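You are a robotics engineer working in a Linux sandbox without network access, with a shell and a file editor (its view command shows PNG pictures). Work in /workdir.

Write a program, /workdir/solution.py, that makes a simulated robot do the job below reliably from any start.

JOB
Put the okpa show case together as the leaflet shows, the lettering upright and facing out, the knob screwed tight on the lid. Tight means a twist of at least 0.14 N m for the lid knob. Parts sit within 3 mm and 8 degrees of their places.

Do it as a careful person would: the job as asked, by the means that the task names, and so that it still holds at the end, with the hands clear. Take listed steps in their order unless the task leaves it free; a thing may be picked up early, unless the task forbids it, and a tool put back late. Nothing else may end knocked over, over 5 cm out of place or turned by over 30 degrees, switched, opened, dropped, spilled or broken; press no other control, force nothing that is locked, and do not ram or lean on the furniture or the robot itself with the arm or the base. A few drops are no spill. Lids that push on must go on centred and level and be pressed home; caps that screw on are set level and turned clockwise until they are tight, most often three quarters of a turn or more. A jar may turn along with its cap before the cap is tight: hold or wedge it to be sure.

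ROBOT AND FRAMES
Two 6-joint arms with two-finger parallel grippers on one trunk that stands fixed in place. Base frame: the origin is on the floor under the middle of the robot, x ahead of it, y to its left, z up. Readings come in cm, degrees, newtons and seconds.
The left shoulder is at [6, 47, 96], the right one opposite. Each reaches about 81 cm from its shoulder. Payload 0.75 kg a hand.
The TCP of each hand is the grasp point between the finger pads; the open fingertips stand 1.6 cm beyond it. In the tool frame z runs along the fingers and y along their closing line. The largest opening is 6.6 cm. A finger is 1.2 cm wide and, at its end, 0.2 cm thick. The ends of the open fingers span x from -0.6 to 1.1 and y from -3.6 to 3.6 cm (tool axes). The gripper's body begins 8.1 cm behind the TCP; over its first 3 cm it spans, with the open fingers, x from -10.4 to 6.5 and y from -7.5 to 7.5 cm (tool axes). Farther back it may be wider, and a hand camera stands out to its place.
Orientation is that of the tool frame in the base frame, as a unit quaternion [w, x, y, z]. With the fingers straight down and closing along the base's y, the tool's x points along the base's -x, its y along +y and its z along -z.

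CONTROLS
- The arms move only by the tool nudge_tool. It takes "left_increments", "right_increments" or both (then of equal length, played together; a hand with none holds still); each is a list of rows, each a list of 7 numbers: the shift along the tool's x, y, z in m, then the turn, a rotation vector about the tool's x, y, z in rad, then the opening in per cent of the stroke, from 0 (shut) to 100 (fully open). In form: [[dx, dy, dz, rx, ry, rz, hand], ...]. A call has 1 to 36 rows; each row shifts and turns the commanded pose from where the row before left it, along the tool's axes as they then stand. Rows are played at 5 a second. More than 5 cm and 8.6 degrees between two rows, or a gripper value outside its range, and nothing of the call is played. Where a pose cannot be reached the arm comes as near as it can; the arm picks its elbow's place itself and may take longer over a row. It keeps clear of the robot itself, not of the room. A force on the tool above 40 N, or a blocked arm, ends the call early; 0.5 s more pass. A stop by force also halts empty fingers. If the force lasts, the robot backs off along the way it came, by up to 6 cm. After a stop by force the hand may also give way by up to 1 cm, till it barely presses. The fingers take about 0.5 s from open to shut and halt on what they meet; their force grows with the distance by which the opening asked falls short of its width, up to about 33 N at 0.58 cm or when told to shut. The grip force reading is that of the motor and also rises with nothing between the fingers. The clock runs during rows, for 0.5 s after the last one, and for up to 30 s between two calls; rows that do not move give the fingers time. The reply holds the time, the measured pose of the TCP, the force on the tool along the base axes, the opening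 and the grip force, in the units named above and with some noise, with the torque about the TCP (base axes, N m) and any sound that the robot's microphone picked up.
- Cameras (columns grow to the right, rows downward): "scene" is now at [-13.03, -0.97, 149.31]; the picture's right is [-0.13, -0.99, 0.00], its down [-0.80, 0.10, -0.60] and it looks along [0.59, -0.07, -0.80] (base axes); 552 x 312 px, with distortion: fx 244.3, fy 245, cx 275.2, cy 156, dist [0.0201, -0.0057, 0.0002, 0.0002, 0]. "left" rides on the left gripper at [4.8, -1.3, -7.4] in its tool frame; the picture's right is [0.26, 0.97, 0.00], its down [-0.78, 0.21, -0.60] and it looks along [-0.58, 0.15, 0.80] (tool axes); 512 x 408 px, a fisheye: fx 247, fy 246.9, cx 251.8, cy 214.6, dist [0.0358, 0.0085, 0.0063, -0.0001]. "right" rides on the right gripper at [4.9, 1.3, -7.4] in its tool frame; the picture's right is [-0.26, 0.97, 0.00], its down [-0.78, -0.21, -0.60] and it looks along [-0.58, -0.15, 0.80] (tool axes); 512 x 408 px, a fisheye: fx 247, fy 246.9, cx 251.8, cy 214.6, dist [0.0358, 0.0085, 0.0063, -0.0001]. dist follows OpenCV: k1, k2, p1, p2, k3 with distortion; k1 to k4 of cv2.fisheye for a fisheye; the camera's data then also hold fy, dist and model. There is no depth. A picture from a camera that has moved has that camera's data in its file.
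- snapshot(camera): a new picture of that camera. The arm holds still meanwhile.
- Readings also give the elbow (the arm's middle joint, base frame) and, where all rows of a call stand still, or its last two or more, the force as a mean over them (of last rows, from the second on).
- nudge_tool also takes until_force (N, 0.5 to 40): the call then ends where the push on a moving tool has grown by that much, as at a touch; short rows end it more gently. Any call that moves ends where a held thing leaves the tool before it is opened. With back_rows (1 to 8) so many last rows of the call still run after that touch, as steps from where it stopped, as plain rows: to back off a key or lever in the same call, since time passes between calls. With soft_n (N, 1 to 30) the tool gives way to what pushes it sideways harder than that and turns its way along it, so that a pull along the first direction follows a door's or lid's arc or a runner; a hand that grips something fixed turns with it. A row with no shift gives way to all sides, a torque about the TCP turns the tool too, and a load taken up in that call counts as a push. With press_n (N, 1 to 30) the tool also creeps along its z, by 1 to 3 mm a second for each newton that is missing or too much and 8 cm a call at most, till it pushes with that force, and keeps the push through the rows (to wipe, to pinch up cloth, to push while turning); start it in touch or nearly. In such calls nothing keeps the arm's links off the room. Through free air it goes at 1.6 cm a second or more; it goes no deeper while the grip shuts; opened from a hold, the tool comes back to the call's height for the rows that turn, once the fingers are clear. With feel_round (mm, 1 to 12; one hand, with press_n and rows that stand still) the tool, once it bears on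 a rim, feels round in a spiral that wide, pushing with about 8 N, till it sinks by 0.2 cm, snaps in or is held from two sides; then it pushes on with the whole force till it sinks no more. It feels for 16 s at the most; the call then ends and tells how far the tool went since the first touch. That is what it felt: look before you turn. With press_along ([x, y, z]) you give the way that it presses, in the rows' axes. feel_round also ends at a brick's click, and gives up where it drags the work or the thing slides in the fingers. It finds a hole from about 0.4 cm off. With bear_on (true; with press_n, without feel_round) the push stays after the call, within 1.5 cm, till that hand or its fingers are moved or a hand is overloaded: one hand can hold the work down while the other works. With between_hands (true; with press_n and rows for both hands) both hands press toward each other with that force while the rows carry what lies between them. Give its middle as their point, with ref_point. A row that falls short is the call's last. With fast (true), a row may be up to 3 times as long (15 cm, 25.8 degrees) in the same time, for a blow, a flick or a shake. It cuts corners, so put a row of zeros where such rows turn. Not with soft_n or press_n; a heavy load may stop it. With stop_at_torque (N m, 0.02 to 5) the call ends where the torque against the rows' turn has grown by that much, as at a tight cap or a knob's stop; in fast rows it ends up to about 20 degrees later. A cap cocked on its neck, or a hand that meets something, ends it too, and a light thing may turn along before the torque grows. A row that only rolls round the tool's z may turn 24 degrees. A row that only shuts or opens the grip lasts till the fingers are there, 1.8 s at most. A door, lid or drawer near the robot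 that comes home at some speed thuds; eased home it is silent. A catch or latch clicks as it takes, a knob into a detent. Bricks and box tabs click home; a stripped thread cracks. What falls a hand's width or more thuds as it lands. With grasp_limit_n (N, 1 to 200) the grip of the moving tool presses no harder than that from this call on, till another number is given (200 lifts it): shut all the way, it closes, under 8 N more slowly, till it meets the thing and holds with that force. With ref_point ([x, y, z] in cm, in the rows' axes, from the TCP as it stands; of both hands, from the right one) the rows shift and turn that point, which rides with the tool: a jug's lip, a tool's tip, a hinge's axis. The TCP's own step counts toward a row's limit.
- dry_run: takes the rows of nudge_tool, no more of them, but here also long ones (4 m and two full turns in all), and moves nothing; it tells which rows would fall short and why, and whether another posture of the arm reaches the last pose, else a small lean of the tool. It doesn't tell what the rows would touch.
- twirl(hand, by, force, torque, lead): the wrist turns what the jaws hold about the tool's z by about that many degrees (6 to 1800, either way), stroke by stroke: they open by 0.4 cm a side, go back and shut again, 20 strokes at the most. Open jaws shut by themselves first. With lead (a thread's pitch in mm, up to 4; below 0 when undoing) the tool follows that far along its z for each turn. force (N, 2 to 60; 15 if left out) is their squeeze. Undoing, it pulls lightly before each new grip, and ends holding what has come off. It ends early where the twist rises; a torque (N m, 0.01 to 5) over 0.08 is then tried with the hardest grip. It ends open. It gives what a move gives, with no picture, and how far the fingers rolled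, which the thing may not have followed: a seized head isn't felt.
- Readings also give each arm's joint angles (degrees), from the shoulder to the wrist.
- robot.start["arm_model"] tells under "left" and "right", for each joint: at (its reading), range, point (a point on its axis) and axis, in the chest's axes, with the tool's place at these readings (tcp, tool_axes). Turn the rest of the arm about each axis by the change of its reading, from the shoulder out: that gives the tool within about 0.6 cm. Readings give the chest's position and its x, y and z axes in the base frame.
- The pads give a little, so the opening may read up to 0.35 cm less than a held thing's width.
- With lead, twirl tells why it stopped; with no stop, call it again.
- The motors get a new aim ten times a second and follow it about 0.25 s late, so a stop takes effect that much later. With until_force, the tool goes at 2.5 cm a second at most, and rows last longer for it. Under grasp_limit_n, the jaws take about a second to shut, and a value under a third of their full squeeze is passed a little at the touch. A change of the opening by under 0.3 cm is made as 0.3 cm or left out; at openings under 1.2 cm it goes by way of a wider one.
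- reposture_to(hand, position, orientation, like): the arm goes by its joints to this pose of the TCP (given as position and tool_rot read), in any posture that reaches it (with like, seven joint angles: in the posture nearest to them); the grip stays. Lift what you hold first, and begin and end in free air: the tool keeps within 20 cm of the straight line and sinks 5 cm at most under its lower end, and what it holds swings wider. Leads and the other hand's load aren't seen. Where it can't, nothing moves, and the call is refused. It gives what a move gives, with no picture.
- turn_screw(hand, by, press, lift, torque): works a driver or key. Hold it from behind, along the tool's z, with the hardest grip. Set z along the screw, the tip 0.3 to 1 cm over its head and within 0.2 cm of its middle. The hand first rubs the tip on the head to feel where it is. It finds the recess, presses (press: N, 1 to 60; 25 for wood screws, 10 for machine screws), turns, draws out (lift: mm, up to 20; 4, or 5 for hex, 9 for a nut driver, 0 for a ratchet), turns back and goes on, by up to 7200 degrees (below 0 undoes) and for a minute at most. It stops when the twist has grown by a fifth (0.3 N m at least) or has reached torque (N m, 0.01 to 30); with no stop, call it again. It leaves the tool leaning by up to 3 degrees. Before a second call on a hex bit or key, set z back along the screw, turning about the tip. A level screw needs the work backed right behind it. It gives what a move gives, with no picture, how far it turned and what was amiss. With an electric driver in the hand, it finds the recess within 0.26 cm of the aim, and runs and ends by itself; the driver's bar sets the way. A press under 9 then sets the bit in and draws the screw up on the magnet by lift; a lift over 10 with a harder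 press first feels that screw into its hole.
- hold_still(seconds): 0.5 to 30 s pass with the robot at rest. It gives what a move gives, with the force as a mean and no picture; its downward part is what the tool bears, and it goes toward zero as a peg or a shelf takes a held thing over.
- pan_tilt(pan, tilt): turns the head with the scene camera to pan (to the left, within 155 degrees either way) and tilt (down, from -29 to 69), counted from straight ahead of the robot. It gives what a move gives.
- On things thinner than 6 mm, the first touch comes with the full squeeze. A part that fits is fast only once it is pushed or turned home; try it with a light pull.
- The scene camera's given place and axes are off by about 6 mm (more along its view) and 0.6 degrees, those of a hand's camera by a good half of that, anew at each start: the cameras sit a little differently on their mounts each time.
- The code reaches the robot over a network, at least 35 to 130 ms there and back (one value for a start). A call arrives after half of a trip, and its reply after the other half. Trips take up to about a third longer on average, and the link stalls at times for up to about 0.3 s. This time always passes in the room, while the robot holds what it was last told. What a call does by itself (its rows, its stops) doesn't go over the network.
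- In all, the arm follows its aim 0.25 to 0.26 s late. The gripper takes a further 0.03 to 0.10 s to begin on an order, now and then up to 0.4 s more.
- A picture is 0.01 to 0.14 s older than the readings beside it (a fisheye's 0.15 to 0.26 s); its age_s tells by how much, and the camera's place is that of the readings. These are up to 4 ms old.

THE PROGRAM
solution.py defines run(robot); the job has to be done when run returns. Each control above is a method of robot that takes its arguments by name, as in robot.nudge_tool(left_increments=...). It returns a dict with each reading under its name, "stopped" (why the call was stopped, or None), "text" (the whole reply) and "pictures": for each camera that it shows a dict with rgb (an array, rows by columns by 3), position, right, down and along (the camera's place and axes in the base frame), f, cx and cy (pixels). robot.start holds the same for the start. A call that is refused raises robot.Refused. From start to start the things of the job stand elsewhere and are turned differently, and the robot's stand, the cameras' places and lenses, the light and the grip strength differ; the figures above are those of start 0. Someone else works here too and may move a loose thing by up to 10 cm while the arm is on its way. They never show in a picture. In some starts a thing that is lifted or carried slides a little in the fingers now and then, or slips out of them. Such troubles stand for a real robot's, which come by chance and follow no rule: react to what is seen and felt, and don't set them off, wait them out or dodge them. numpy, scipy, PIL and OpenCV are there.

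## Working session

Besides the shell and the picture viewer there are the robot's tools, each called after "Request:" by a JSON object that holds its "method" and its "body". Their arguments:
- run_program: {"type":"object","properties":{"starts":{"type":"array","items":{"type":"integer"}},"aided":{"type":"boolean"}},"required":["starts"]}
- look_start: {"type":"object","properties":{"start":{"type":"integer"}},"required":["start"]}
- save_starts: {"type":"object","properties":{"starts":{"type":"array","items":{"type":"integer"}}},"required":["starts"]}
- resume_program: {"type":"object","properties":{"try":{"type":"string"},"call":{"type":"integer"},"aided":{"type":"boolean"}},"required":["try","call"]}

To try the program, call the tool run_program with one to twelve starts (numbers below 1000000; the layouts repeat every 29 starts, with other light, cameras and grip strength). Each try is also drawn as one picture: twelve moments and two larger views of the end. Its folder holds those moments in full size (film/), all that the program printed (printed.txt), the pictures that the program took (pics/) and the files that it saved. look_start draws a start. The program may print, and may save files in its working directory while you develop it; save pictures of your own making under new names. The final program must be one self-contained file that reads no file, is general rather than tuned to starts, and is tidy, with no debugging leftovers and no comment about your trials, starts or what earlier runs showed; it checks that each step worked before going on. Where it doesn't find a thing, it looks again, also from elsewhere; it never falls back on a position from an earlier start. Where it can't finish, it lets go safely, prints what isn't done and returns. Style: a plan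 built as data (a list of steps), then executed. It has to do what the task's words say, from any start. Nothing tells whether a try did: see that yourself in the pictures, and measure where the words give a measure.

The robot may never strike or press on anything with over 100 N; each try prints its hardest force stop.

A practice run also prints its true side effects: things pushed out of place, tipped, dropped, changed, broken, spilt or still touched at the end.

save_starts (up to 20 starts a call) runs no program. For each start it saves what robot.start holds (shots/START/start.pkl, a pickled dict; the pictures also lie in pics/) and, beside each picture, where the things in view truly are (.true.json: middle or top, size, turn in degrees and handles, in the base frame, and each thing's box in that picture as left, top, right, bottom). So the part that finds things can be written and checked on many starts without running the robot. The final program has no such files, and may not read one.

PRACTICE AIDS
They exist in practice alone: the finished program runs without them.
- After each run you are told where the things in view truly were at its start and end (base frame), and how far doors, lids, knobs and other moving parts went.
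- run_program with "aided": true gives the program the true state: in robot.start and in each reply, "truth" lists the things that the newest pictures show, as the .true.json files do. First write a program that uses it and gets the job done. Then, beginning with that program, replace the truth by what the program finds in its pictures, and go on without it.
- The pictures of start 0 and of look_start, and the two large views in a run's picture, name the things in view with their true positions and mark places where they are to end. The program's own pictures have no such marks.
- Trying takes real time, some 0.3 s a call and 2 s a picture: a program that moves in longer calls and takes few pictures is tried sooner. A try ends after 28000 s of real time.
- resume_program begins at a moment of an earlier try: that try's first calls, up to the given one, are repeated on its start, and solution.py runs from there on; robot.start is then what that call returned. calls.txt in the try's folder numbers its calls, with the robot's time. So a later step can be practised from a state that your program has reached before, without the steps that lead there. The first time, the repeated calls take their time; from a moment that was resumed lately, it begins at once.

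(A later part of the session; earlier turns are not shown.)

```bash
cd /workdir && cat src/c5_arm.py src/c6_planning.py
```

```text
# ------------------------------------------------------------------------------------------ motion

STROKE = 6.61


class Arm(Hand):
    """Commands one arm.  The rows are relative, so the arm keeps its own account of the commanded pose."""
    FRICTION, LEARNING = np.array([0.26, 0.66, 0.36, 0.06, 0.06, 0.12]), np.array([0.5, 0.5, 0.5, 0.3, 0.3, 0.3])

    def __init__(self, world, name, start):
        super().__init__(world, name, start)
        self.mounting = inv(self.read) @ Picture(start['pictures'][name]).given
        self.camera = Thing(world, name + ' camera', self, self.mounting, spread(0.25, 0.25, 0.35, 0.25, 0.25, 0.25))
        self.sag, self.drag = np.array([0, -1.1, -0.5, 0, 0, 0.0]), np.zeros(6)
        self.grip, self.held = 100.0, None
        self.anchor()

    def anchor(self):
        self.aim = forward(self.joints + self.sag, self.side)

    def rows(self, aims):
        changes = [log(inv(before) @ aim) for before, aim in zip([self.aim] + aims, aims)]
        return [[*map(float, change[:3] / 100), *map(float, change[3:]), float(self.grip)] for change in changes]

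    def aims(self, postures):
        """Commanded poses that make up for sag and friction along these postures."""
        out, last = [], inverse(self.read, self.side)
        for posture in postures:
            self.drag = np.clip(self.drag + 5 * (posture - last), -self.FRICTION, self.FRICTION)
            out.append(forward(posture + self.sag + self.drag, self.side))
            last = posture
        return out

    def learn_sag(self, travel):
        """After a move through free air, splits each joint's lag into sag and friction."""
        lag = wrap(inverse(self.aim, self.side) - inverse(self.read, self.side))
        self.sag += self.LEARNING * (1 + min(travel / 10, 1)) * (lag - self.drag - self.sag)
        self.sag[:3] = np.clip(self.sag, lag - self.FRICTION, lag + self.FRICTION)[:3]
        self.drag = np.clip(lag - self.sag, -self.FRICTION, self.FRICTION)

    def line(self, goal, step=1.0, angle=3.0):
        """Postures on the straight way to a true tool pose."""
        return [self.posture(tool) for tool in between(self.pose, goal, step, angle)]


class Robot:
    """The two arms and three cameras, and the world as they know it."""

    def __init__(self, link):
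        self.link, self.world = link, World()
        self.arms = [Arm(self.world, name, link.start) for name in ('left', 'right')]
        self.left, self.right = self.arms
        self.scene_camera = Thing(self.world, 'scene camera', None, np.eye(4), np.zeros((6, 6)))

    def take(self, reply):
        for arm in self.arms:
            arm.take(reply)
        return reply

    def play(self, aims):
        """Plays commanded poses, given by arm; returns why the motion ended early, if it did."""
        count = max(map(len, aims.values())) + 1
        aims = {arm: list(poses) + [poses[-1]] * (count - len(poses)) for arm, poses in aims.items()}
        for first in range(0, count, 36):
            batch = {arm: poses[first:first + 36] for arm, poses in aims.items()}
            reply = self.take(self.link.nudge_tool(**{arm.name + '_increments': arm.rows(poses) for arm, poses in batch.items()}))
            for arm, poses in batch.items():
                arm.aim = poses[-1]
            reason = reply['stopped'] or ('out of reach' if 'out of reach' in reply['text'] else None)
            if reason:
                for arm in aims:
                    arm.anchor()
                return reason
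        return None

    def follow(self, paths):
        """Moves arms through free air along postures."""
        reason = self.play({arm: arm.aims(postures) for arm, postures in paths.items()})
        if reason:
            raise Trouble(f'the arm stopped on its way: {reason}')
        for arm, postures in paths.items():
            arm.learn_sag(np.ptp(postures, axis=0).max())

    def glide(self, arm, goal, step=1.0):
        self.follow({arm: arm.line(goal, step, 3 * step)})

    def press(self, arm, goal, step=0.4):
        """A straight move that may meet something."""
        self.play({arm: arm.aims(arm.line(goal, step, 2))})

    def sink(self, arm, depth, step=0.3):
        """Lowers the commanded pose straight down, with no correction to the side."""
        self.play({arm: between(arm.aim, shift(z=-depth) @ arm.aim, step)})

    def set_grip(self, arm, width):
        arm.grip = float(np.clip(100 * width / STROKE, 0, 100))
        self.play({arm: [arm.aim]})

    def snapshot(self, arm=None):
        """A new picture of an arm's camera, or of the scene camera, and that camera."""
        name = 'scene' if arm is None else arm.name
        return Picture(self.link.snapshot(camera=name)['pictures'][name]), self.scene_camera if arm is None else arm.camera

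    def turn_head(self, pan, tilt):
        self.take(self.link.pan_tilt(pan=pan, tilt=tilt))
        self.take(self.link.hold_still(seconds=1))
        self.world.put(self.scene_camera, None, self.snapshot()[0].given, spread(0.6, 0.6, 0.9, 0.6, 0.6, 0.6))


def paced(waypoints, side, step=3.5, angle=7.0):
    """Postures along straight joint moves, one a row, with a gentle start and end."""
    fine = np.vstack([np.linspace(a, b, 60) for a, b in zip(waypoints, waypoints[1:])])
    tools = forward(fine, side)
    moves = np.linalg.norm(np.diff(tools[:, :3, 3], axis=0), axis=1)
    turns = np.degrees((Rotation.from_matrix(tools[:-1, :3, :3]).inv() * Rotation.from_matrix(tools[1:, :3, :3])).magnitude())
    time = np.r_[0, np.cumsum(np.max([moves / step, turns / angle, np.abs(np.diff(fine, axis=0)).max(1) / 9], 0) + 1e-9)]
    count = int(time[-1]) + 3
    speed = np.minimum(1, np.minimum(np.arange(1, count + 1), np.arange(count, 0, -1)) / 3)
    return [np.array([np.interp(t, time, joint) for joint in fine.T]) for t in np.cumsum(speed) / speed.sum() * time[-1]]


# ---------------------------------------------------------------------------------------- planning

PLATFORM = block(25, 70, 0, 84, x=-5.5)
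TABLE = block(60, 150, -5, 0, x=75)
UPPER_ARM_BOX, FOREARM_BOX = block(5.5, 4.5, -12, 33, x=2.5), block(18, 3.5, -3.5, 3.5, x=15)
BODY_POINTS = np.vstack([box_points(*box, 2.6) for box in GRIPPER_BOXES])
FOREARM_POINTS = np.linspace((0, 0, 0), (FOREARM, 0, 0), 8)


def hand_points(opening):
    """Points on the gripper, in the tool frame, and the room that each of them needs."""
    sections = np.array([finger_corners(opening, side) for side in (1, -1)]).reshape(2, 3, 4, 3)
    rings = np.concatenate([np.linspace(sections[:, 0], sections[:, 1], 7), sections[None, :, 2]])
    fingers = np.concatenate([rings, (rings[:, :, :2] + rings[:, :, 2:]) / 2], 2).reshape(-1, 3)
    return np.vstack([fingers, BODY_POINTS]), np.r_[np.interp(fingers[:, 2], (-4.5, 1.5), (0.5, 0.1)), np.full(len(BODY_POINTS), 0.9)]


def gripper_boxes(tool, opening):
    return [(tool, box) for box in GRIPPER_BOXES + [block(2.7, opening / 2 + 3, -8.1, -3), block(1.5, opening / 2 + 1.5, -3, 1.6)]]


def arm_boxes(arm, joints=None):
    frames = links((arm.joints if joints is None else joints) + arm.offsets, arm.side)
    return [(frames[1], UPPER_ARM_BOX), (frames[2], FOREARM_BOX)] + gripper_boxes(frames[-1], arm.opening)


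def boxes_of(thing, at=None):
    return [(thing.pose if at is None else at, box) for box in thing.shape.boxes]


class Space:
    """Boxes, each with its pose, to keep clear of."""

    def __init__(self, boxes):
        self.boxes = [(inv(at @ shift(*(low + high) / 2)), (high - low) / 2) for at, (low, high) in boxes]

    def distance(self, points, limit=8.0):
        """For each row of points, the distance of each point from the nearest box."""
        out = np.full(points.shape[:-1], limit)
        middle = points.mean(1)
        radius = np.linalg.norm(points - middle[:, None], axis=2).max(1)
        for back, half in self.boxes:
            rows = np.linalg.norm(np.maximum(np.abs(apply(back, middle)) - half, 0), axis=1) < radius + limit
            if rows.any():
                excess = np.abs(apply(back, points[rows])) - half
                out[rows] = np.minimum(out[rows], np.linalg.norm(np.maximum(excess, 0), axis=2) + np.minimum(excess.max(2), 0))
        return out

    def drop(self, points):
        """How far these points can be lowered before they meet something."""
        depths = np.arange(0, 40, 0.25)
        return depths[np.argmax(self.distance(points - depths[:, None, None] * Z).min(1) < 0.15)]

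    def hand_room(self, tools, opening):
        points, need = hand_points(opening)
        return (self.distance(apply(np.array(tools), points)) - need).min(1)

    def room(self, arm, postures, opening, load=None):
        """Spare room round the arm, and round the points of its load, in each posture."""
        frames = links(np.array(postures) + arm.offsets, arm.side)
        room = np.minimum(self.hand_room(frames[-1], opening), self.distance(apply(frames[2], FOREARM_POINTS), 14.0).min(1) - 5.5)
        return room if load is None else np.minimum(room, self.distance(apply(frames[-1], load)).min(1))


def strain(arm, postures):
    """A cost for each posture that is zero in comfort and infinite out of range."""
    q = np.atleast_2d(postures)
    elbow = np.minimum(q[:, 2], q[:, 2] + arm.offsets[2])
    margin = np.min([(elbow - 25) / 26, (150 - q[:, 2]) / 15, (q[:, 1] + 80) / 15, (66 - q[:, 1]) / 10, (q[:, 4] - 12) / 15,
                     (120 - q[:, 4]) / 15, (120 - np.abs(q[:, 3])) / 30, (168 - np.abs(q[:, 5])) / 15, (100 - np.abs(q[:, 0])) / 15], 0)
    return np.where(margin > 0, 1.5 * (1 - np.minimum(margin, 1)) ** 2 + (np.maximum(42 - elbow, 0) / 7) ** 2, np.inf)


def raised(arm, tool, most):
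    """The tool pose lifted by as much of this height as the arm reaches."""
    lifted = (shift(z=height) @ tool for height in np.linspace(most, 0, 8))
    return next((at for at in lifted if stretch(at, arm.side) < REACH + 1.3 and strain(arm, arm.posture(at))[0] < 5), tool)


def route(arm, goal, space, opening, load=None):
    """Waypoints (postures) from where the arm is to a true tool pose, clear of everything."""
    ends = [inverse(arm.read, arm.side), arm.posture(goal)]
    end_places = forward(np.array(ends), arm.side)[:, :3, 3]
    end_rooms = space.room(arm, ends, opening, load)

    def clear(a, b):
        postures = np.linspace(a, b, int(np.abs(b - a).max() / 2.0) + 3)
        away = np.linalg.norm(forward(postures, arm.side)[:, None, :3, 3] - end_places, axis=2)
        need = np.minimum(2.5, (np.minimum(0.8 * end_rooms, end_rooms - 0.15) + 0.15 * away).min(1))
        return (space.room(arm, postures, opening, load) >= need).all()

    def near(tool):
        inward = unit((shoulder(arm.side) - tool[:3, 3]) * [1, 1, 0])
        moves = [up * Z + back * way for up in (0, 5, 10, 17) for back in (0, 6, 13) for way in (inward, -X) if back or way is inward]
        vias = [arm.posture(shift(*move) @ tool) for move in moves[1:] if stretch(shift(*move) @ tool, arm.side) < REACH]
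        return [via for via in vias if np.isfinite(strain(arm, via)[0])]

    if clear(*ends):
        return ends
    random = np.random.default_rng(1)
    loose = [ends[0] + (ends[1] - ends[0]) * random.uniform(0, 1, 6) + random.normal([0, -12, 5, 0, 0, 0], [14, 14, 16, 15, 18, 15])
             for _ in range(60)]
    nodes = np.array(ends + near(arm.pose) + near(goal) + [q for q in loose if np.isfinite(strain(arm, q)[0])])
    length = np.linalg.norm((nodes[:, None] - nodes) * [1, 1, 0.7, 0.3, 0.4, 0.2], axis=2) + 6
    blocked = np.r_[False, False, space.room(arm, nodes[2:], opening, load) < np.minimum(1.5, end_rooms.min())]
    length[blocked], length[:, blocked], length[0, 1], checked = np.inf, np.inf, np.inf, set()
    for _ in range(400):
        previous = dijkstra(length, indices=0, return_predecessors=True)[1]
        if previous[1] < 0:
            break
        path = [1]
        while path[0] != 0:
            path.insert(0, previous[path[0]])
        for leg in zip(path, path[1:]):
            if leg not in checked and not clear(*nodes[list(leg)]):
                length[leg] = np.inf
                break
            checked.add(leg)
        else:
            return list(nodes[path])
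    raise NoWay(f'no clear way for the {arm.name} arm')


@dataclass
class Kind:
    """How parts of one kind are held: grasps (tool pose in the part's frame, cost), and sizes."""
    shape: Shape
    grasps: list
    width: float
    opening: float
    stand_depth: float
    seat_depth: float
    give: float
    feet: list
    sights: list
    drops: tuple = (0.0,)
    leans: tuple = (0.0,)


def make_kind(shape, grasps, width, opening, *more):
    space = Space([(np.eye(4), box) for box in shape.boxes])
    rooms = space.hand_room([grasp for grasp, _ in grasps], width + 1.3)
    return Kind(shape, [grasp for grasp, room in zip(grasps, rooms) if room > 0], width, opening, *more)


def slants(azimuths, tilts):
    """Tool orientations and their costs; the camera sees the work best from the low side."""
    return [(pointing(azimuth, tilt, roll), (tilt / 40) ** 2 + 0.3 * bool(roll))
            for azimuth in azimuths for tilt in tilts for roll in (0, 180) if tilt or not roll]


def stacked(outline, *heights):
    return [(x, y, z) for x, y in outline for z in heights]


def post_kind():
    """The shallow, slanted grasps are for a post that lies on its side."""
    ways = slants((0, 90, 180, 270), range(0, 71, 10))
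    ways += [(slant @ shift(z=-1), cost + 1) for slant, cost in slants((0, 90, 180, 270), range(50, 91, 10))]
    grasps = [(shift(z=height) @ slant, cost + extra) for height, extra in ((12.3, 0.1), (10.5, 0), (7.5, 0.2)) for slant, cost in ways]
    return make_kind(post_shape(), grasps, 2 * POST_HALF, 3.8, RACK_TOP - BOARD_TOP, SOCKET_DEPTH, 0.5, oblong(0.8, 0.8),
                     stacked(oblong(1.3, 1.3), SOCKET_DEPTH + 0.1, 4.5, 10))


def pane_kind(half_length):
    grasps = [(shift(x, 0, PANE_HEIGHT - depth) @ slant, cost + extra + (x / 5) ** 2) for depth, extra in ((3.0, 0), (1.3, 0.8))
              for x in (0, 1.5, -1.5, 3, -3, 4.5, -4.5) for slant, cost in slants((0, 180), range(0, 61, 10))]
    return make_kind(pane_shape(half_length), grasps, 2 * PANE_HALF, 2.4, 2.1, POST_LENGTH - SOCKET_DEPTH, 0.5,
                     oblong(half_length, 0), stacked(oblong(half_length, 0)[:2], 15, 18, 22) + [(0, 0, 12.6), (0, 0, 6)],
                     (0.0, 1.0, 2.0, 3.0), (0.0, 3.0))


def down_to(height, slant, aside=0.0):
    """A grasp on an upright axis with the fingertips just across it and their lowest point at this height."""
    sine = np.linalg.norm(slant[:2, 2])
    tool = slant @ shift(-max(aside, 0.6 * sine), 0, sine - 1.56)
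    return shift(z=height - apply(tool, finger_corners(0, 1)[:4])[:, 2].min()) @ tool


def frame_kind():
    bars = [(shift(x, side * SOCKET_AT[1]), (0, 180), (x / 6) ** 2) for side in (1, -1) for x in (0, 3, -3, 6, -6)]
    bars += [(shift(side * SOCKET_AT[0], y), (90, 270), 0.8 + (y / 5) ** 2) for side in (1, -1) for y in (0, 3, -3)]
    grasps = [(at @ down_to(0.3, slant, 0.3), 2 * cost + extra) for at, azimuths, extra in bars
              for slant, cost in slants(azimuths, range(0, 41, 10))]
    return make_kind(frame_shape(), grasps, CASE_HALF[0] - FRAME_INNER[0], 5.2, 0.5, FRAME_SOCKET, 2.0, oblong(*SOCKET_AT),
                     stacked(oblong(CASE_HALF[0] + 0.3, CASE_HALF[1] + 0.3), 0, 3))


def lid_kind():
    grasps = [(down_to(LID_PLATE[1] + 0.25, slant, 0.25), cost) for slant, cost in slants(range(0, 360, 15), range(0, 51, 10))]
    return make_kind(lid_shape(), grasps, 2 * BOSS_RADIUS, 4.8, 0.5, LID_PLATE[0], 3.0, oblong(*LID_PLUG),
                     stacked(oblong(*SOCKET_AT), 0.9, 3))


def knob_kind():
    grasps = [(down_to(0.45, slant), cost) for slant, cost in slants(range(0, 360, 18), range(0, 51, 10))]
    return make_kind(knob_shape(), grasps, 2 * KNOB_RADIUS, 5.4, 0.5, STUD_TOP - THREAD_START, 10.0, [(0, 0)],
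                     stacked(oblong(1.5, 1.5), -1.6, 0.6, 2.5))


@dataclass
class Hold:
    """A way for one arm to have a part in hand where it rests: let go this far above, and leave by this move."""
    arm: Arm
    grasp: np.ndarray
    cost: float
    exit: np.ndarray
    drop: float = 0.0
    lean: float = 0.0

    def tool(self, rest):
        return rest @ turn('x', self.lean) @ self.grasp


PARTING = shift(z=-7.5)
EXITS = [PARTING] + [shift(side * x, 0, z) for x, z in ((3.5, -4), (0, -4.5), (4.5, -6), (4, -1), (6, -3.5)) for side in ((1, -1) if x else (1,))]


def hold(arm, kind, grasp, rest, rise, space, drops, lean):
    """The hold with this grasp on a part that rests at this pose and has to rise so far, or None."""
    rest = rest @ turn('x', lean)
    if stretch(shift(z=rise) @ rest @ grasp, arm.side) > REACH + 1.3:
        return None
    itself = Space([(rest, box) for box in kind.shape.boxes])
    for drop in drops:
        tool = shift(z=drop) @ rest @ grasp
        postures = [arm.posture(shift(z=height) @ rest @ grasp) for height in np.linspace(drop, rise, 4)]
        cost = strain(arm, postures).max()
        if not np.isfinite(cost) or np.ptp(postures, axis=0).max() > 60:
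            return None
        room = space.room(arm, postures, kind.opening).min()
        for way in EXITS if room > 0 else ():
            out = [arm.posture(tool @ way), arm.posture(between(tool, tool @ way, 2.5)[0])]
            if (np.isfinite(strain(arm, out)).all() and np.abs(out[0] - postures[0]).max() < 45
                    and space.room(arm, out, kind.opening).min() > 0 and itself.hand_room([tool @ way], kind.width)[0] > 1.2):
                cost = max(cost, strain(arm, out).max()) + 0.35 * drop + 0.6 * max(0.0, 1 - room) + lean / 3
                return Hold(arm, grasp, cost, way, drop, lean)
    return None


def sharing(kind, grasp):
    """Which of a kind's grasps leave room for a hand with this one, also as either of them backs off."""
    grasps, opening = np.array([other for other, _ in kind.grasps]), kind.opening
    here, backed = (Space(gripper_boxes(grasp @ way, opening)) for way in (np.eye(4), PARTING))
    return np.min([here.hand_room(grasps, opening), here.hand_room(grasps @ PARTING, opening), backed.hand_room(grasps, opening)], 0) > 0.8


def meeting(kind, giver, taker, space):
    """A pose in the air at which one arm can hand a part to the other, or None."""
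    options = []
    for x, y, yaw in itertools.product((30, 37, 44), (-9, 0, 9), range(0, 360, 20)):
        at = flat(x, y, 93.5, yaw)
        if max(stretch(at @ h.grasp, h.arm.side) for h in (giver, taker)) < REACH - 1:
            postures = [[h.arm.posture(at @ h.grasp @ way) for way in (np.eye(4), PARTING)] for h in (giver, taker)]
            cost = sum(strain(h.arm, q).max() + abs(q[0][3]) / 200 for h, q in zip((giver, taker), postures))
            if np.isfinite(cost):
                options.append((cost, at, postures))
    for cost, at, (giving, taking) in sorted(options, key=lambda option: option[0])[:5]:
        if min(space.room(giver.arm, giving, kind.opening).min(), space.room(taker.arm, taking, kind.opening).min(),
               Space(arm_boxes(giver.arm, giving[0])[:2]).room(taker.arm, taking, kind.opening).min()) > 2:
            return at
    return None


POST_SEATS = [flat(*SOCKET_AT * corner, PLINTH_TOP - SOCKET_DEPTH, 180 + 90 * i) for i, corner in enumerate(CORNERS)]
SHORT_SEATS = [flat(side * SOCKET_AT[0], 0, PLINTH_TOP, side * 90) for side in (1, -1)]
LONG_SEATS = [flat(0, side * SOCKET_AT[1], PLINTH_TOP, 90 + side * 90) for side in (1, -1)]
FRAME_SEAT = shift(z=PLINTH_TOP - SOCKET_DEPTH + POST_LENGTH - FRAME_SOCKET)
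LID_SEAT = shift(z=FRAME_HEIGHT - LID_PLATE[0])
KNOB_SEAT = shift(z=THREAD_START)
POST_FLIP = shift(z=POST_LENGTH) @ turn('z', 90) @ turn('x', 180)
HOVER, RELAY_COST = 1.5, 2.5


def upright(grasps):
    return [(grasp, cost) for grasp, cost in grasps if grasp[2, 2] < -0.999]


def reach_cost(side, grasps, places):
    """For each place (an array of poses) a rough cost of having a part in hand there, from the wrist's reach alone."""
    wrists = apply(places, [grasp[:3, 3] - WRIST_TO_TCP * grasp[:3, 2] for grasp, _ in grasps])
    beyond = np.maximum(np.linalg.norm(wrists - shoulder(side), axis=2) - 55, 0)
    return (np.array([cost for _, cost in grasps]) + (beyond / 3) ** 2 + 4 * np.maximum(beyond - 3.3, 0)).min(1)


def work_place(plinth, boards, jobs):
    """Where on the table the plinth is best reached for all jobs: (grasps, raised seat, the side that fetches, relay cost)."""
    front = min(apply(board.pose, np.c_[oblong(*BOARD_HALF), np.zeros(4)])[:, 0].min() for board in boards) - 1.5
    here = plinth.pose
    places = np.array([flat(x, y, here[2, 3], heading(here) + yaw) for x in front + np.arange(9.5, 22, 1.0)
                       for y in np.arange(-26, 26, 1.0) for yaw in range(-28, 29, 4)])
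    corners = apply(places, np.c_[oblong(*CASE_HALF), np.zeros(4)])
    spare = corners[..., 0].min(1) - front
    for board, side in zip(boards, (1, -1)):
        spare = np.minimum(spare, (-side * apply(inv(board.pose), corners)[..., 1]).min(1) - BOARD_HALF[1] - 0.9)
    usable = spare >= min(0, spare.max())
    places = places[usable]
    cost = 0.01 * np.linalg.norm(places[:, :3, 3] - here[:3, 3], axis=1)
    for grasps, seat, side, relay in jobs:
        cost += np.minimum(reach_cost(side, grasps, places @ seat), reach_cost(-side, grasps, places @ seat) + relay)
    return places[cost.argmin()]
```

```bash
cd /workdir && cat src/c7_finding.py src/c8_job.py
```

```text
# ------------------------------------------------------------------------------------------ finding

TABLE_AREA = np.arange(24, 82, 1.5), np.arange(-63, 64, 1.5)


def grid(*axes):
    return np.stack(np.meshgrid(*axes, indexing='ij'), -1).reshape(-1, len(axes))


def filled(half_x, half_y, z, count=5):
    return grid(np.linspace(-half_x, half_x, count), np.linspace(-half_y, half_y, count), [z])


def ring(half_x, half_y, z, count=6):
    corners = np.c_[oblong(half_x, half_y), np.full(4, z)]
    return np.linspace(corners, np.roll(corners, 1, 0), count, endpoint=False).reshape(-1, 3)


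@dataclass
class Pattern:
    """How a thing looks from afar: patches (points, tint, weight), the headings to try, the score that it needs, and its sole."""
    patches: list
    headings: range
    enough: float
    sole: np.ndarray


def rim_pattern(height, white):
    rim = [(ring(*SOCKET_AT + step, height), 'blue', 0.5) for step in (-0.7, 0.7)]
    return Pattern(rim + [(ring(15.2, 11.7, height / 2), 'blue', -0.6), (ring(7.5, 4, height), 'blue', -0.6), (filled(8, 4.5, height), 'white', white)],
                   range(0, 180, 6), 0.55 + 0.75 * max(white, 0), ring(*SOCKET_AT, 0))


def leaflet_pattern():
    """Only its lower half stands out against the table."""
    def lower(points):
        return apply(turn('y', LEAFLET_LEAN) @ shift(z=LEAFLET[1] / 2) @ turn('y', -90), points[points[:, 0] < 0])

    return Pattern([(lower(ring(14.4, 19.9, 0, 14)), 'white', 0.7), (lower(filled(11, 17, 0, 8)), 'white', 0.3),
                    (lower(ring(16.8, 22.3, 0, 14)), 'white', -0.8)], range(-30, 31, 5), 0.4, np.zeros((1, 3)))


PLINTH_PATTERN, FRAME_PATTERN, LEAFLET_PATTERN = rim_pattern(PLINTH_TOP, 0.6), rim_pattern(FRAME_HEIGHT, -0.3), leaflet_pattern()
BOARD_PATTERN = Pattern([(ring(15, 13, BOARD_TOP, 10), 'wood', 0.5), (ring(15, 13, BOARD_TOP, 10), 'any', 0.3), (filled(12, 10, BOARD_TOP), 'any', 0.3),
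                         (ring(17.5, 15.5, 0.5, 10), 'wood', -0.7)], range(-30, 31, 5), 0.4, np.zeros((1, 3)))
LID_PATTERN = Pattern([(ring(10.2, 6.7, LID_PLATE[1]), 'white', 0.6), (ring(6, 4, LID_PLATE[1]), 'white', 0.4),
                       (ring(12.5, 9, 1), 'white', -0.6)], range(0, 180, 6), 0.4, filled(9.4, 5.9, 0, 9))
KNOB_PATTERN = Pattern([(ring(0.7, 0.7, 1.5, 2), 'red', 1), (ring(2.8, 2.8, 1.2, 3), 'red', -1.5)], range(1), 0.5, ring(0.5, 0.5, 0, 1))
POST_PATTERN = Pattern([(grid(np.linspace(-7, 7, 15), [-0.6, 0, 0.6], [1.5]), 'changed', 1), (ring(10, 3, 1, 10), 'changed', -0.6)],
                       range(0, 180, 5), 0.25, grid(np.linspace(-7.5, 7.5, 31), [-0.4, 0.4], [0]))
POST_LYING = shift(-POST_LENGTH / 2, 0, POST_HALF) @ turn('y', 90)


class Heights:
    """A map of how high the given boxes stand above the table."""
    CELL, CORNER = 0.25, np.array([0.0, -100.0])

    def __init__(self, boxes):
        self.map = np.zeros((480, 800), np.float32)
        tops = [apply(at, grid(*zip(low, high))) for at, (low, high) in boxes]
        for corners in sorted(tops, key=lambda corners: corners[:, 2].max()):
            cells = np.rint((corners[:, :2] - self.CORNER) / self.CELL).astype(np.int32)
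            cv2.fillConvexPoly(self.map, cv2.convexHull(cells[:, ::-1].copy()), float(corners[:, 2].max()))

    def under(self, points):
        cells = np.clip(np.rint((points[..., :2] - self.CORNER) / self.CELL).astype(int), 0, np.array(self.map.shape) - 1)
        return self.map[cells[..., 0], cells[..., 1]]

    def rest(self, place, sole):
        """The pose in which a thing with this sole comes to rest when it is let down at this level place."""
        slopes = [(-0.5, 0.5) if extent > 4 else (0, 0) for extent in np.ptp(sole[:, :2], axis=0)]
        points, levers = apply(place, sole), np.c_[np.ones(len(sole)), sole[:, :2]]
        rise, slope_x, slope_y = linprog([1, 0, 0], -levers, points[:, 2] - self.under(points), bounds=[(None, None), *slopes]).x
        return place @ exp(np.r_[0, 0, rise, np.arctan(slope_y), -np.arctan(slope_x), 0])


class Survey:
    """A picture as maps of how blue, wooden, red and white it is beside the table; the camera's pose is in the table's frame."""

    def __init__(self, picture, camera):
        self.picture, self.eye, self.back = picture, camera[:3, 3], inv(camera)
        pixels = self.pixels(grid(*TABLE_AREA, [0]))
        table = np.median(picture.colours(pixels[None, picture.contains(pixels)])[0], 0)
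        red, green, blue = np.moveaxis((picture.rgb + 3) / (table + 3), -1, 0)
        total = red + green + blue
        coolness, redness = (blue - red) / total, ramp((red - green) / total, 0.15, 0.25)
        self.maps = {'blue': ramp(coolness, 0.08, 0.16), 'red': redness,
                     'wood': ramp(-coolness, 0.07, 0.13) * ramp(coolness, -0.33, -0.27) * (1 - redness),
                     'white': ramp(np.log(total / 3), 0.05, 0.22) * ramp(np.abs(coolness), 0.13, 0.07)}
        self.maps['any'] = np.max([self.maps[tint] for tint in ('blue', 'wood', 'white')], 0)

    def compare(self, earlier):
        """Adds a map of what has changed since an earlier picture from the same place, leaving out soft shadows."""
        change = np.log((self.picture.rgb + 15) / (earlier.rgb + 15))
        change = cv2.GaussianBlur(change, (0, 0), 0.7) - cv2.medianBlur(np.uint8(np.clip(128 + 200 * change, 0, 255)), 21) / 200 + 0.64
        self.maps['changed'] = ramp(np.linalg.norm(change, axis=2), 0.06, 0.2)

    def along_sight(self, place, height):
        """The place at another height that looks the same from the camera."""
        sight = place[:3, 3] - self.eye
        return shift(*sight * (height - place[2, 3]) / sight[2]) @ place

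    def pixels(self, points):
        return self.picture.project(apply(self.back, points))

    def mask(self, boxes):
        """1 in the picture, but 0 over these boxes."""
        out = np.ones(self.picture.rgb.shape[:2], np.float32)
        for at, (low, high) in boxes:
            outline = self.pixels(apply(at, box_points(low - 0.5, high + 0.5, 6)))
            cv2.fillConvexPoly(out, cv2.convexHull(np.rint(outline).astype(np.int32)), 0)
        return out

    def search(self, pattern, xs, ys, heights, ignore=()):
        """The best place for a pattern over this area, and its score; what lies over the ignored boxes does not count."""
        mask = self.mask(ignore)
        maps = {tint: (self.maps[tint] * mask).astype(np.float32) for _, tint, _ in pattern.patches}

        def rate(options):
            places = turn('z', options[:, 2])
            places[:, :2, 3] = options[:, :2]
            places[:, 2, 3] = np.percentile(heights.under(apply(places, pattern.sole)), 65, axis=1)
            scores = 0
            for points, tint, weight in pattern.patches:
                pixels = self.pixels(apply(places, points)).astype(np.float32)
                scores += weight * cv2.remap(maps[tint], pixels[..., 0], pixels[..., 1], cv2.INTER_LINEAR).mean(1)
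            return options[scores.argmax()], places[scores.argmax()], scores.max()

        best = max((rate(grid(xs, ys, [yaw])) for yaw in pattern.headings), key=lambda result: result[2])
        for step in (0.5, 0.2):
            steps = step * np.arange(-3, 4)
            best = rate(best[0] + grid(steps, steps, 3 * steps * (len(pattern.headings) > 1)))
        return best[1:]
# ------------------------------------------------------------------------------------- the workshop

RESTING, IN_STAND, FALLEN = spread(0.7, 0.7, 0.02, 0.05, 0.05, 3), spread(0.1, 0.1, 0.1, 1, 1, 2), spread(0.5, 0.5, 0.8, 3, 3, 2)


class Part(Thing):
    """A part of the case.  Until it has a seat, it keeps where it was taken from and how far it has to rise to come free."""

    def __init__(self, world, name, parent, local, covariance, kind):
        super().__init__(world, name, parent, local, covariance, kind.shape)
        self.kind, self.seat, self.origin, self.rise = kind, None, (parent, local), kind.stand_depth
        self.alternatives, self.fallen, self.tried = [], False, Counter()

    @property
    def held(self):
        return isinstance(self.parent, Arm)

    @property
    def stray(self):
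        return seen_from(inv(self.local), spread(0.3, 0.01, 0.4, self.kind.give, 3, 0.3)) if self.held else Thing.stray

    def guesses(self, share):
        """A held part may have slid down or turned between the pads, and a fallen post may lie on any side."""
        out = [self.local @ change for change in self.alternatives + [turn('z', angle) for angle in (90, 180, 270) if self.fallen]]
        if self.held and share < CONVINCING:
            down = unit(-self.parent.pose[2, :3] * [1, 0, 1])
            out += [shift(*slide * down) @ turn('y', angle) @ self.local for slide in (0, 1.2, 2.4, 3.6) for angle in (0, 9, -9, 18, -18)][1:]
        return out


@dataclass
class Transfer:
    """How a part gets into a seat of this depth: directly, or by way of a pose at which it changes hands."""
    part: Part
    base: Thing
    seat: np.ndarray
    depth: float
    pick: Hold
    place: Hold
    cost: float
    relay: np.ndarray | None = None

    def tool(self, height):
        """The tool pose that puts the part, as it sits in the hand, this high over its seat."""
        return shift(z=height) @ self.base.pose @ self.seat @ inv(self.part.local)

    def errors(self):
        """Where each foot of the part is, counted from its place in the seat."""
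        feet = np.c_[self.part.kind.feet, np.zeros(len(self.part.kind.feet))]
        return apply(inv(self.base.pose @ self.seat) @ self.part.pose, feet) - feet

    def beside(self, aside=(0, 0)):
        return np.abs(self.errors()[:, :2] - aside).max()

    def height(self):
        return self.errors()[:, 2].max()

    def clearance(self):
        return self.errors()[:, 2].min()


class Workshop(Robot):
    """The robot with what it knows of the table, and its ways of moving about there."""

    def __init__(self, link):
        super().__init__(link)
        world = self.world
        self.table = Thing(world, 'table', None, shift(z=74), spread(0.001, 0.001, 0.4, 0.05, 0.05, 0.001), Shape([], [TABLE], []))
        self.plinth = Thing(world, 'plinth', self.table, np.eye(4), RESTING, plinth_shape())
        self.leaflet = Thing(world, 'leaflet', self.table, np.eye(4), RESTING, leaflet_shape())
        self.boards = [Thing(world, name, self.table, np.eye(4), RESTING, board_shape(rack))
                       for name, rack in (('post board', POST_RACK), ('pane board', PANE_RACK))]
        post, short, long = post_kind(), pane_kind(SHORT_PANE), pane_kind(LONG_PANE)
        self.posts = [Part(world, 'post', self.boards[0], stand, spread(0.05, 0.05, 0.02, 0.3, 0.3, 1), post) for stand in POST_STANDS]
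        self.lettered, *self.short_panes, self.plain = self.panes = [
            Part(world, name, self.boards[1], stand, spread(0.15, 0.05, 0.02, 0.5, 0.05, 0.3), kind) for name, kind, stand
            in zip(('lettered pane', 'short pane', 'short pane', 'plain pane'), (long, short, short, long), PANE_STANDS)]
        self.frame, self.lid, self.knob = [Part(world, name, self.table, np.eye(4), RESTING, kind) for name, kind
                                           in (('top frame', frame_kind()), ('lid', lid_kind()), ('knob', knob_kind()))]
        self.parts = self.posts + self.panes + [self.frame, self.lid, self.knob]

    def other(self, arm):
        return self.left if arm is self.right else self.right

    def space(self, without=(), arm=None):
        """Everything that stands about, the strips beside the boards, and the given arm with what it holds."""
        things = [self.table, self.plinth, self.leaflet, *self.boards, *[part for part in self.parts if not part.held]]
        boxes = [box for thing in things if thing.present and thing not in without for box in boxes_of(thing)]
        boxes += [(board.pose, block(22, 22, 0, height, 21, (gap + 22) * side))
                  for board, side in zip(self.boards, (1, -1)) if board.present for gap, height in ((17, 5), (22, 13))]
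        if arm is not None:
            boxes += arm_boxes(arm) + (boxes_of(arm.held) if arm.held and arm.held not in without else [])
        return Space(boxes + [(np.eye(4), PLATFORM)])

    def home(self, arm):
        return shift(30, 40 * arm.side, 106) @ pointing(-25 * arm.side, 10)

    def load(self, arm):
        """Points on the held part in the tool's frame, and below them the room that it needs if it slides."""
        if arm.held is None:
            return None
        points = apply(arm.held.local, arm.held.shape.points(2.0))
        return np.vstack([points, points - 1.5 * arm.pose[2, :3]])

    def drive(self, arm, goal):
        opening = arm.opening if arm.held else max(arm.opening, arm.grip * STROKE / 100)
        waypoints = route(arm, goal, self.space(arm=self.other(arm)), opening, self.load(arm))
        self.follow({arm: [q for leg in zip(waypoints, waypoints[1:]) for q in paced(leg, arm.side, 2.5 if arm.held else 3.5)]})

    def park(self, arm):
        if apart(arm.pose, self.home(arm))[0] > 3:
            self.drive(arm, self.home(arm))

    def travel(self, arm, goal):
        """Goes to a true tool pose by a clear way; the other arm steps aside if it has to."""
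        other = self.other(arm)
        if other.held is None and Space(arm_boxes(other)).room(arm, [arm.posture(goal)], STROKE, self.load(arm))[0] < 3:
            self.park(other)
        try:
            self.drive(arm, goal)
        except NoWay:
            if other.held is None:
                self.park(other)
            self.drive(arm, goal)

    def holds(self, kind, grasps, rest, rise, space, drops=(0.0,), leans=(0.0,)):
        """All holds with these grasps on a part at a resting pose, by arm and number of the grasp."""
        found = {}
        for arm, (i, (grasp, _)), lean in itertools.product(self.arms, enumerate(grasps), leans):
            if not (lean and (arm, i) in found and found[arm, i].cost < 1.5):
                way = hold(arm, kind, grasp, rest, rise, space, drops, lean)
                if way is not None and ((arm, i) not in found or way.cost < found[arm, i].cost):
                    found[arm, i] = way
        return found

    def transfer(self, part, base, seats, depth):
        """The best way to bring a part, from where it rests or from the hand, to one of these seats on the base."""
        kind, space, grasps = part.kind, self.space([part]), part.kind.grasps
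        if part.held:
            grasps = grasps + [(inv(part.local), 0.0)]
            picks = {(part.parent, len(grasps) - 1): Hold(part.parent, inv(part.local), 0.0, PARTING)}
        else:
            picks = self.holds(kind, grasps, part.pose, part.rise + 1, space, leans=kind.leans)
        costs = [cost + part.tried[grasp.tobytes()] for grasp, cost in grasps]
        places = [(seat, key, place) for seat in seats
                  for key, place in self.holds(kind, grasps, base.pose @ seat, depth + HOVER, space, kind.drops).items()]
        best = min((Transfer(part, base, seat, depth, picks[key], place, costs[key[1]] + picks[key].cost + place.cost)
                    for seat, key, place in places if key in picks), key=lambda option: option.cost, default=None)
        relays = [(RELAY_COST + 0.6 * costs[i] + pick.cost + costs[k] + place.cost, i, k, seat, pick, place)
                  for (arm, i), pick in picks.items() for seat, (taker, k), place in places if arm is not taker and k < len(kind.grasps)]
        shares, tries = {}, 0
        for cost, i, k, seat, pick, place in sorted(relays, key=lambda relay: relay[0]):
            if tries > 60 or (best is not None and best.cost < cost):
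                break
            if i not in shares:
                shares[i] = sharing(kind, pick.grasp)
            if shares[i][k]:
                tries, at = tries + 1, meeting(kind, pick, place, space)
                if at is not None:
                    return Transfer(part, base, seat, depth, pick, place, cost, at)
        return best

    def goal_for_plinth(self):
        def lifted(seat, part):
            return shift(z=part.kind.seat_depth + HOVER) @ seat

        lid_seat = FRAME_SEAT @ LID_SEAT
        jobs = [(post.kind.grasps, lifted(seat, post), 1, RELAY_COST) for post, seat in zip(self.posts, POST_SEATS)]
        jobs += [(pane.kind.grasps, lifted(seat, pane), -1, RELAY_COST)
                 for pane, seat in zip(self.short_panes + [self.plain, self.lettered], SHORT_SEATS + LONG_SEATS)]
        jobs += [(self.frame.kind.grasps, lifted(FRAME_SEAT, self.frame), 1, np.inf),
                 ([(grasp, 2 * cost) for grasp, cost in self.lid.kind.grasps], lifted(lid_seat, self.lid), -1, np.inf)]
        jobs += 3 * [(upright(self.knob.kind.grasps)[:1], lifted(lid_seat @ KNOB_SEAT, self.knob), 1, 0.7)]
        return work_place(self.plinth, self.boards, jobs)


# ------------------------------------------------------------------------------------------ looking

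class Observer(Workshop):
    """Finds the things and keeps track of them."""

    def __init__(self, link):
        super().__init__(link)
        self.patterns = dict(zip([*self.boards, self.plinth, self.frame, self.leaflet, self.lid, self.knob],
                                 [BOARD_PATTERN] * 2 + [PLINTH_PATTERN, FRAME_PATTERN, LEAFLET_PATTERN, LID_PATTERN, KNOB_PATTERN]))
        self.lookalikes = {self.frame: [self.plinth], self.leaflet: [self.plinth], self.lid: [self.plinth, self.leaflet],
                           self.knob: [self.leaflet, self.lettered]}
        self.wanted, self.earlier = set(self.patterns), None
        for thing in self.wanted:
            thing.lost = True

    def regard(self, arm, *focus):
        """One picture, matched first to the large things and then to those in focus; returns what was seen."""
        picture, camera = self.snapshot(arm)
        large = [thing for thing in (self.plinth, *self.boards, self.frame, self.lid) if thing.present and thing not in focus]
        large.sort(key=lambda thing: -self.world.in_view(picture, camera, thing))
        return [thing for thing in large + list(focus) if self.world.observe(picture, camera, thing)]

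    def watch(self, arm, points, busy=(), normal=None, anew=False):
        """Brings an arm's camera to where it sees these points, clear of the other arm's coming tool poses."""
        worker, points, here = self.other(arm), np.array(points), arm.camera.pose[:3, 3]
        boxes = [box for tool in busy for box in arm_boxes(worker, worker.posture(tool))]
        spaces, target = (self.space(arm=worker), Space(boxes)), points.mean(0)
        solids = [planes for member in self.world.members if member is not arm for planes in member.solids()]
        fingers = [ConvexHull(finger_corners(STROKE, side)).equations for side in (1, -1)]
        toward = heading(pose(np.c_[target - shoulder(arm.side), Y, Z]))
        options = []
        for tool in [arm.pose] + [shift(*target) @ pointing(toward + swing, tilt) @ shift(2, 0, -distance)
                                  for swing in range(-80, 81, 20) for tilt in (15, 30, 45, 60, 72) for distance in (13, 18, 24, 31)]:
            cost = strain(arm, arm.posture(tool))[0] if stretch(tool, arm.side) < REACH else np.inf
            if np.isfinite(cost):
                eye, local = (tool @ arm.camera.local)[:3, 3], apply(inv(tool), points)
                ahead = unit(apply(inv(arm.camera.local), local))[:, 2] > np.cos(np.radians(44))
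                seen = ahead & ~hidden(points, eye, solids) & ~hidden(local, arm.camera.local[:3, 3], fingers)
                aslant = 0 if normal is None else 3 * max(0.0, 0.8 - abs(unit(eye - target) @ normal))
                moving = 2 * (np.linalg.norm(eye - here) < 9) if anew else 0.15 * bool(options)
                options.append((aslant + 0.3 * cost + np.linalg.norm(eye - target) / 20 + 3 * (1 - seen.mean()) + moving, tool))
        arm.grip = 100.0
        for _, tool in sorted(options, key=lambda option: option[0]):
            if min(space.room(arm, [arm.posture(tool)], STROKE)[0] for space in spaces) > 3:
                if apart(tool, arm.pose)[0] > 0.5 or arm.opening < STROKE - 0.5:
                    self.travel(arm, tool)
                return

    def behold(self, arm, part, anew=False):
        """Takes a free arm's camera to a part and looks at it."""
        points = apply(part.pose, 1.02 * part.shape.points(8) + 0.1 * Z)
        self.watch(arm, points, normal=part.pose[:3, 1] if part in self.panes else None, anew=anew)
        return part in self.regard(arm, part)

    def nearest_arm(self, thing):
        return self.left if thing.pose[1, 3] > 0 else self.right

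    def examine(self, part):
        """Looks closely, from two sides, at a part that was only seen from afar."""
        arm = self.nearest_arm(part)
        seen = [self.behold(arm, part, anew) for anew in (False, True)]
        part.alternatives = []
        if not any(seen):
            self.miss(part)

    def miss(self, thing):
        """The thing, or the board that it stands on, has to be searched for."""
        thing = thing.parent if thing.parent in self.boards else thing
        self.wanted.add(thing)
        self.world.loosen(thing, spread(0.7, 0.7, 0, 0, 0, 3))
        raise Trouble(f'the {thing.name} is not where it was')

    def on_table(self, boxes):
        return [(inv(self.table.pose) @ at, box) for at, box in boxes]

    def supports(self, thing):
        """What the thing may lie on: large things on the boards only, small ones on anything low."""
        if thing is self.knob or thing in self.posts:
            low = [other for other in (*self.boards, self.plinth, self.frame, self.lid) if other.present and other.parent is self.table]
            return Heights(self.on_table([box for other in low for box in boxes_of(other)]))
        boards = [board for board in self.boards if board.present and thing in self.parts]
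        return Heights(self.on_table([boxes_of(board)[0] for board in boards]))

    def locate(self, thing, survey, camera):
        """Searches a picture for a thing by its pattern."""
        pattern, heights, (xs, ys) = self.patterns[thing], self.supports(thing), TABLE_AREA
        if thing in self.boards:
            ys = ys[ys > 0] if thing is self.boards[0] else ys[ys < 0]
        ignore = [box for other in self.lookalikes.get(thing, []) if other.present for box in boxes_of(other)]
        place, score = survey.search(pattern, xs, ys, heights, self.on_table(ignore))
        print('  locate', thing.name, P6(place), '%.2f' % score)  # DEV
        if score < pattern.enough:
            return
        if abs(wrap(heading(place) - heading(thing.pose))) > 90:
            place = place @ turn('z', 180)
        local = heights.rest(place, pattern.sole)
        askew = spread(0, 0, 0.2, 1, 1, 0) * (local[2, 2] < 0.9999)
        self.world.put(thing, self.table, local, RESTING + askew + spread(5, 5, 0, 0, 0, 0))
        self.world.fuse(thing, camera, inv(camera.pose) @ thing.pose, np.diag([1.5, 1.5, 0, 0, 0, 0]))
        self.wanted.discard(thing)
        if thing is self.knob:
            thing.alternatives = [inv(local) @ survey.along_sight(place, height) for height in (0, BOARD_TOP, RACK_TOP)]

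    def trace(self, post, survey):
        """A post that lies somewhere shows as a change in the picture."""
        survey.compare(self.earlier)
        heights, stand = self.supports(post), post.origin[0].pose @ post.origin[1]
        ignore = boxes_of(post, stand) + arm_boxes(self.left) + arm_boxes(self.right)
        place, score = survey.search(POST_PATTERN, *TABLE_AREA, heights, self.on_table(ignore))
        print('  trace', P6(place), '%.2f' % score)  # DEV
        post.fallen = score >= POST_PATTERN.enough
        if not post.fallen:
            return
        places = [heights.rest(survey.along_sight(place, height), POST_PATTERN.sole) @ POST_LYING for height in (place[2, 3], 0, 0.9, 1.8, 2.7)]
        self.world.put(post, self.table, places[0], FALLEN)
        post.alternatives = [inv(places[0]) @ local @ turn('z', angle) for local in places[1:] for angle in (0, 90, 180, 270)]

    def search(self, arm):
        picture, camera = self.snapshot(arm)
        survey = Survey(picture, inv(self.table.pose) @ camera.pose)
        for thing in [thing for thing in self.patterns if thing in self.wanted]:
            self.locate(thing, survey, camera)
        return survey

    def survey(self):
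        """With the arms out of the way, searches for what is wanted; a dropped post or pane may be back in its stand."""
        for arm in self.arms:
            self.park(arm)
        survey, dropped = self.search(None), self.wanted.intersection(self.posts + self.panes)
        for part in dropped:
            self.world.put(part, *part.origin, IN_STAND)
            if part in self.posts:
                self.trace(part, survey)
        if not dropped and not any(post.fallen for post in self.posts):
            self.earlier = survey.picture
        self.wanted -= dropped
        self.regard(None)

    def lookouts(self):
        return [(arm, shift(x, y * arm.side, 100) @ pointing(-35 * arm.side, tilt))
                for x, y, tilt in ((38, 22, 15), (48, 38, 10), (52, 12, 20)) for arm in self.arms]

    def require(self, *things):
        """Makes sure that these things are found, with the hands' cameras if the scene camera does not show them."""
        for arm, tool in self.lookouts():
            if not all(thing.present for thing in things) and arm.held is None:
                self.travel(arm, tool)
                self.regard(arm)
                self.search(arm)
        for thing in things:
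            if not thing.present:
                raise Trouble(f'the {thing.name} is nowhere to be seen')

    def scout(self):
        """Finds the things, and learns from them how far the hands truly are from their readings."""
        for arm in self.arms:
            above = shift(z=max(0.0, 106 - arm.pose[2, 3])) @ arm.pose
            self.follow({arm: paced([arm.joints, arm.posture(above), arm.posture(self.home(arm))], arm.side)})
        self.turn_head(0, 50)
        self.survey()
        for arm, tool in self.lookouts()[:2]:
            self.regard(arm)
            self.travel(arm, tool)
            if len(self.regard(arm)) < 2:
                self.wanted.update(self.patterns)
                arm.forget()
                raise Trouble(f'the {arm.name} hand does not see the table as expected')
        self.require(self.plinth, self.leaflet, *self.boards)
```

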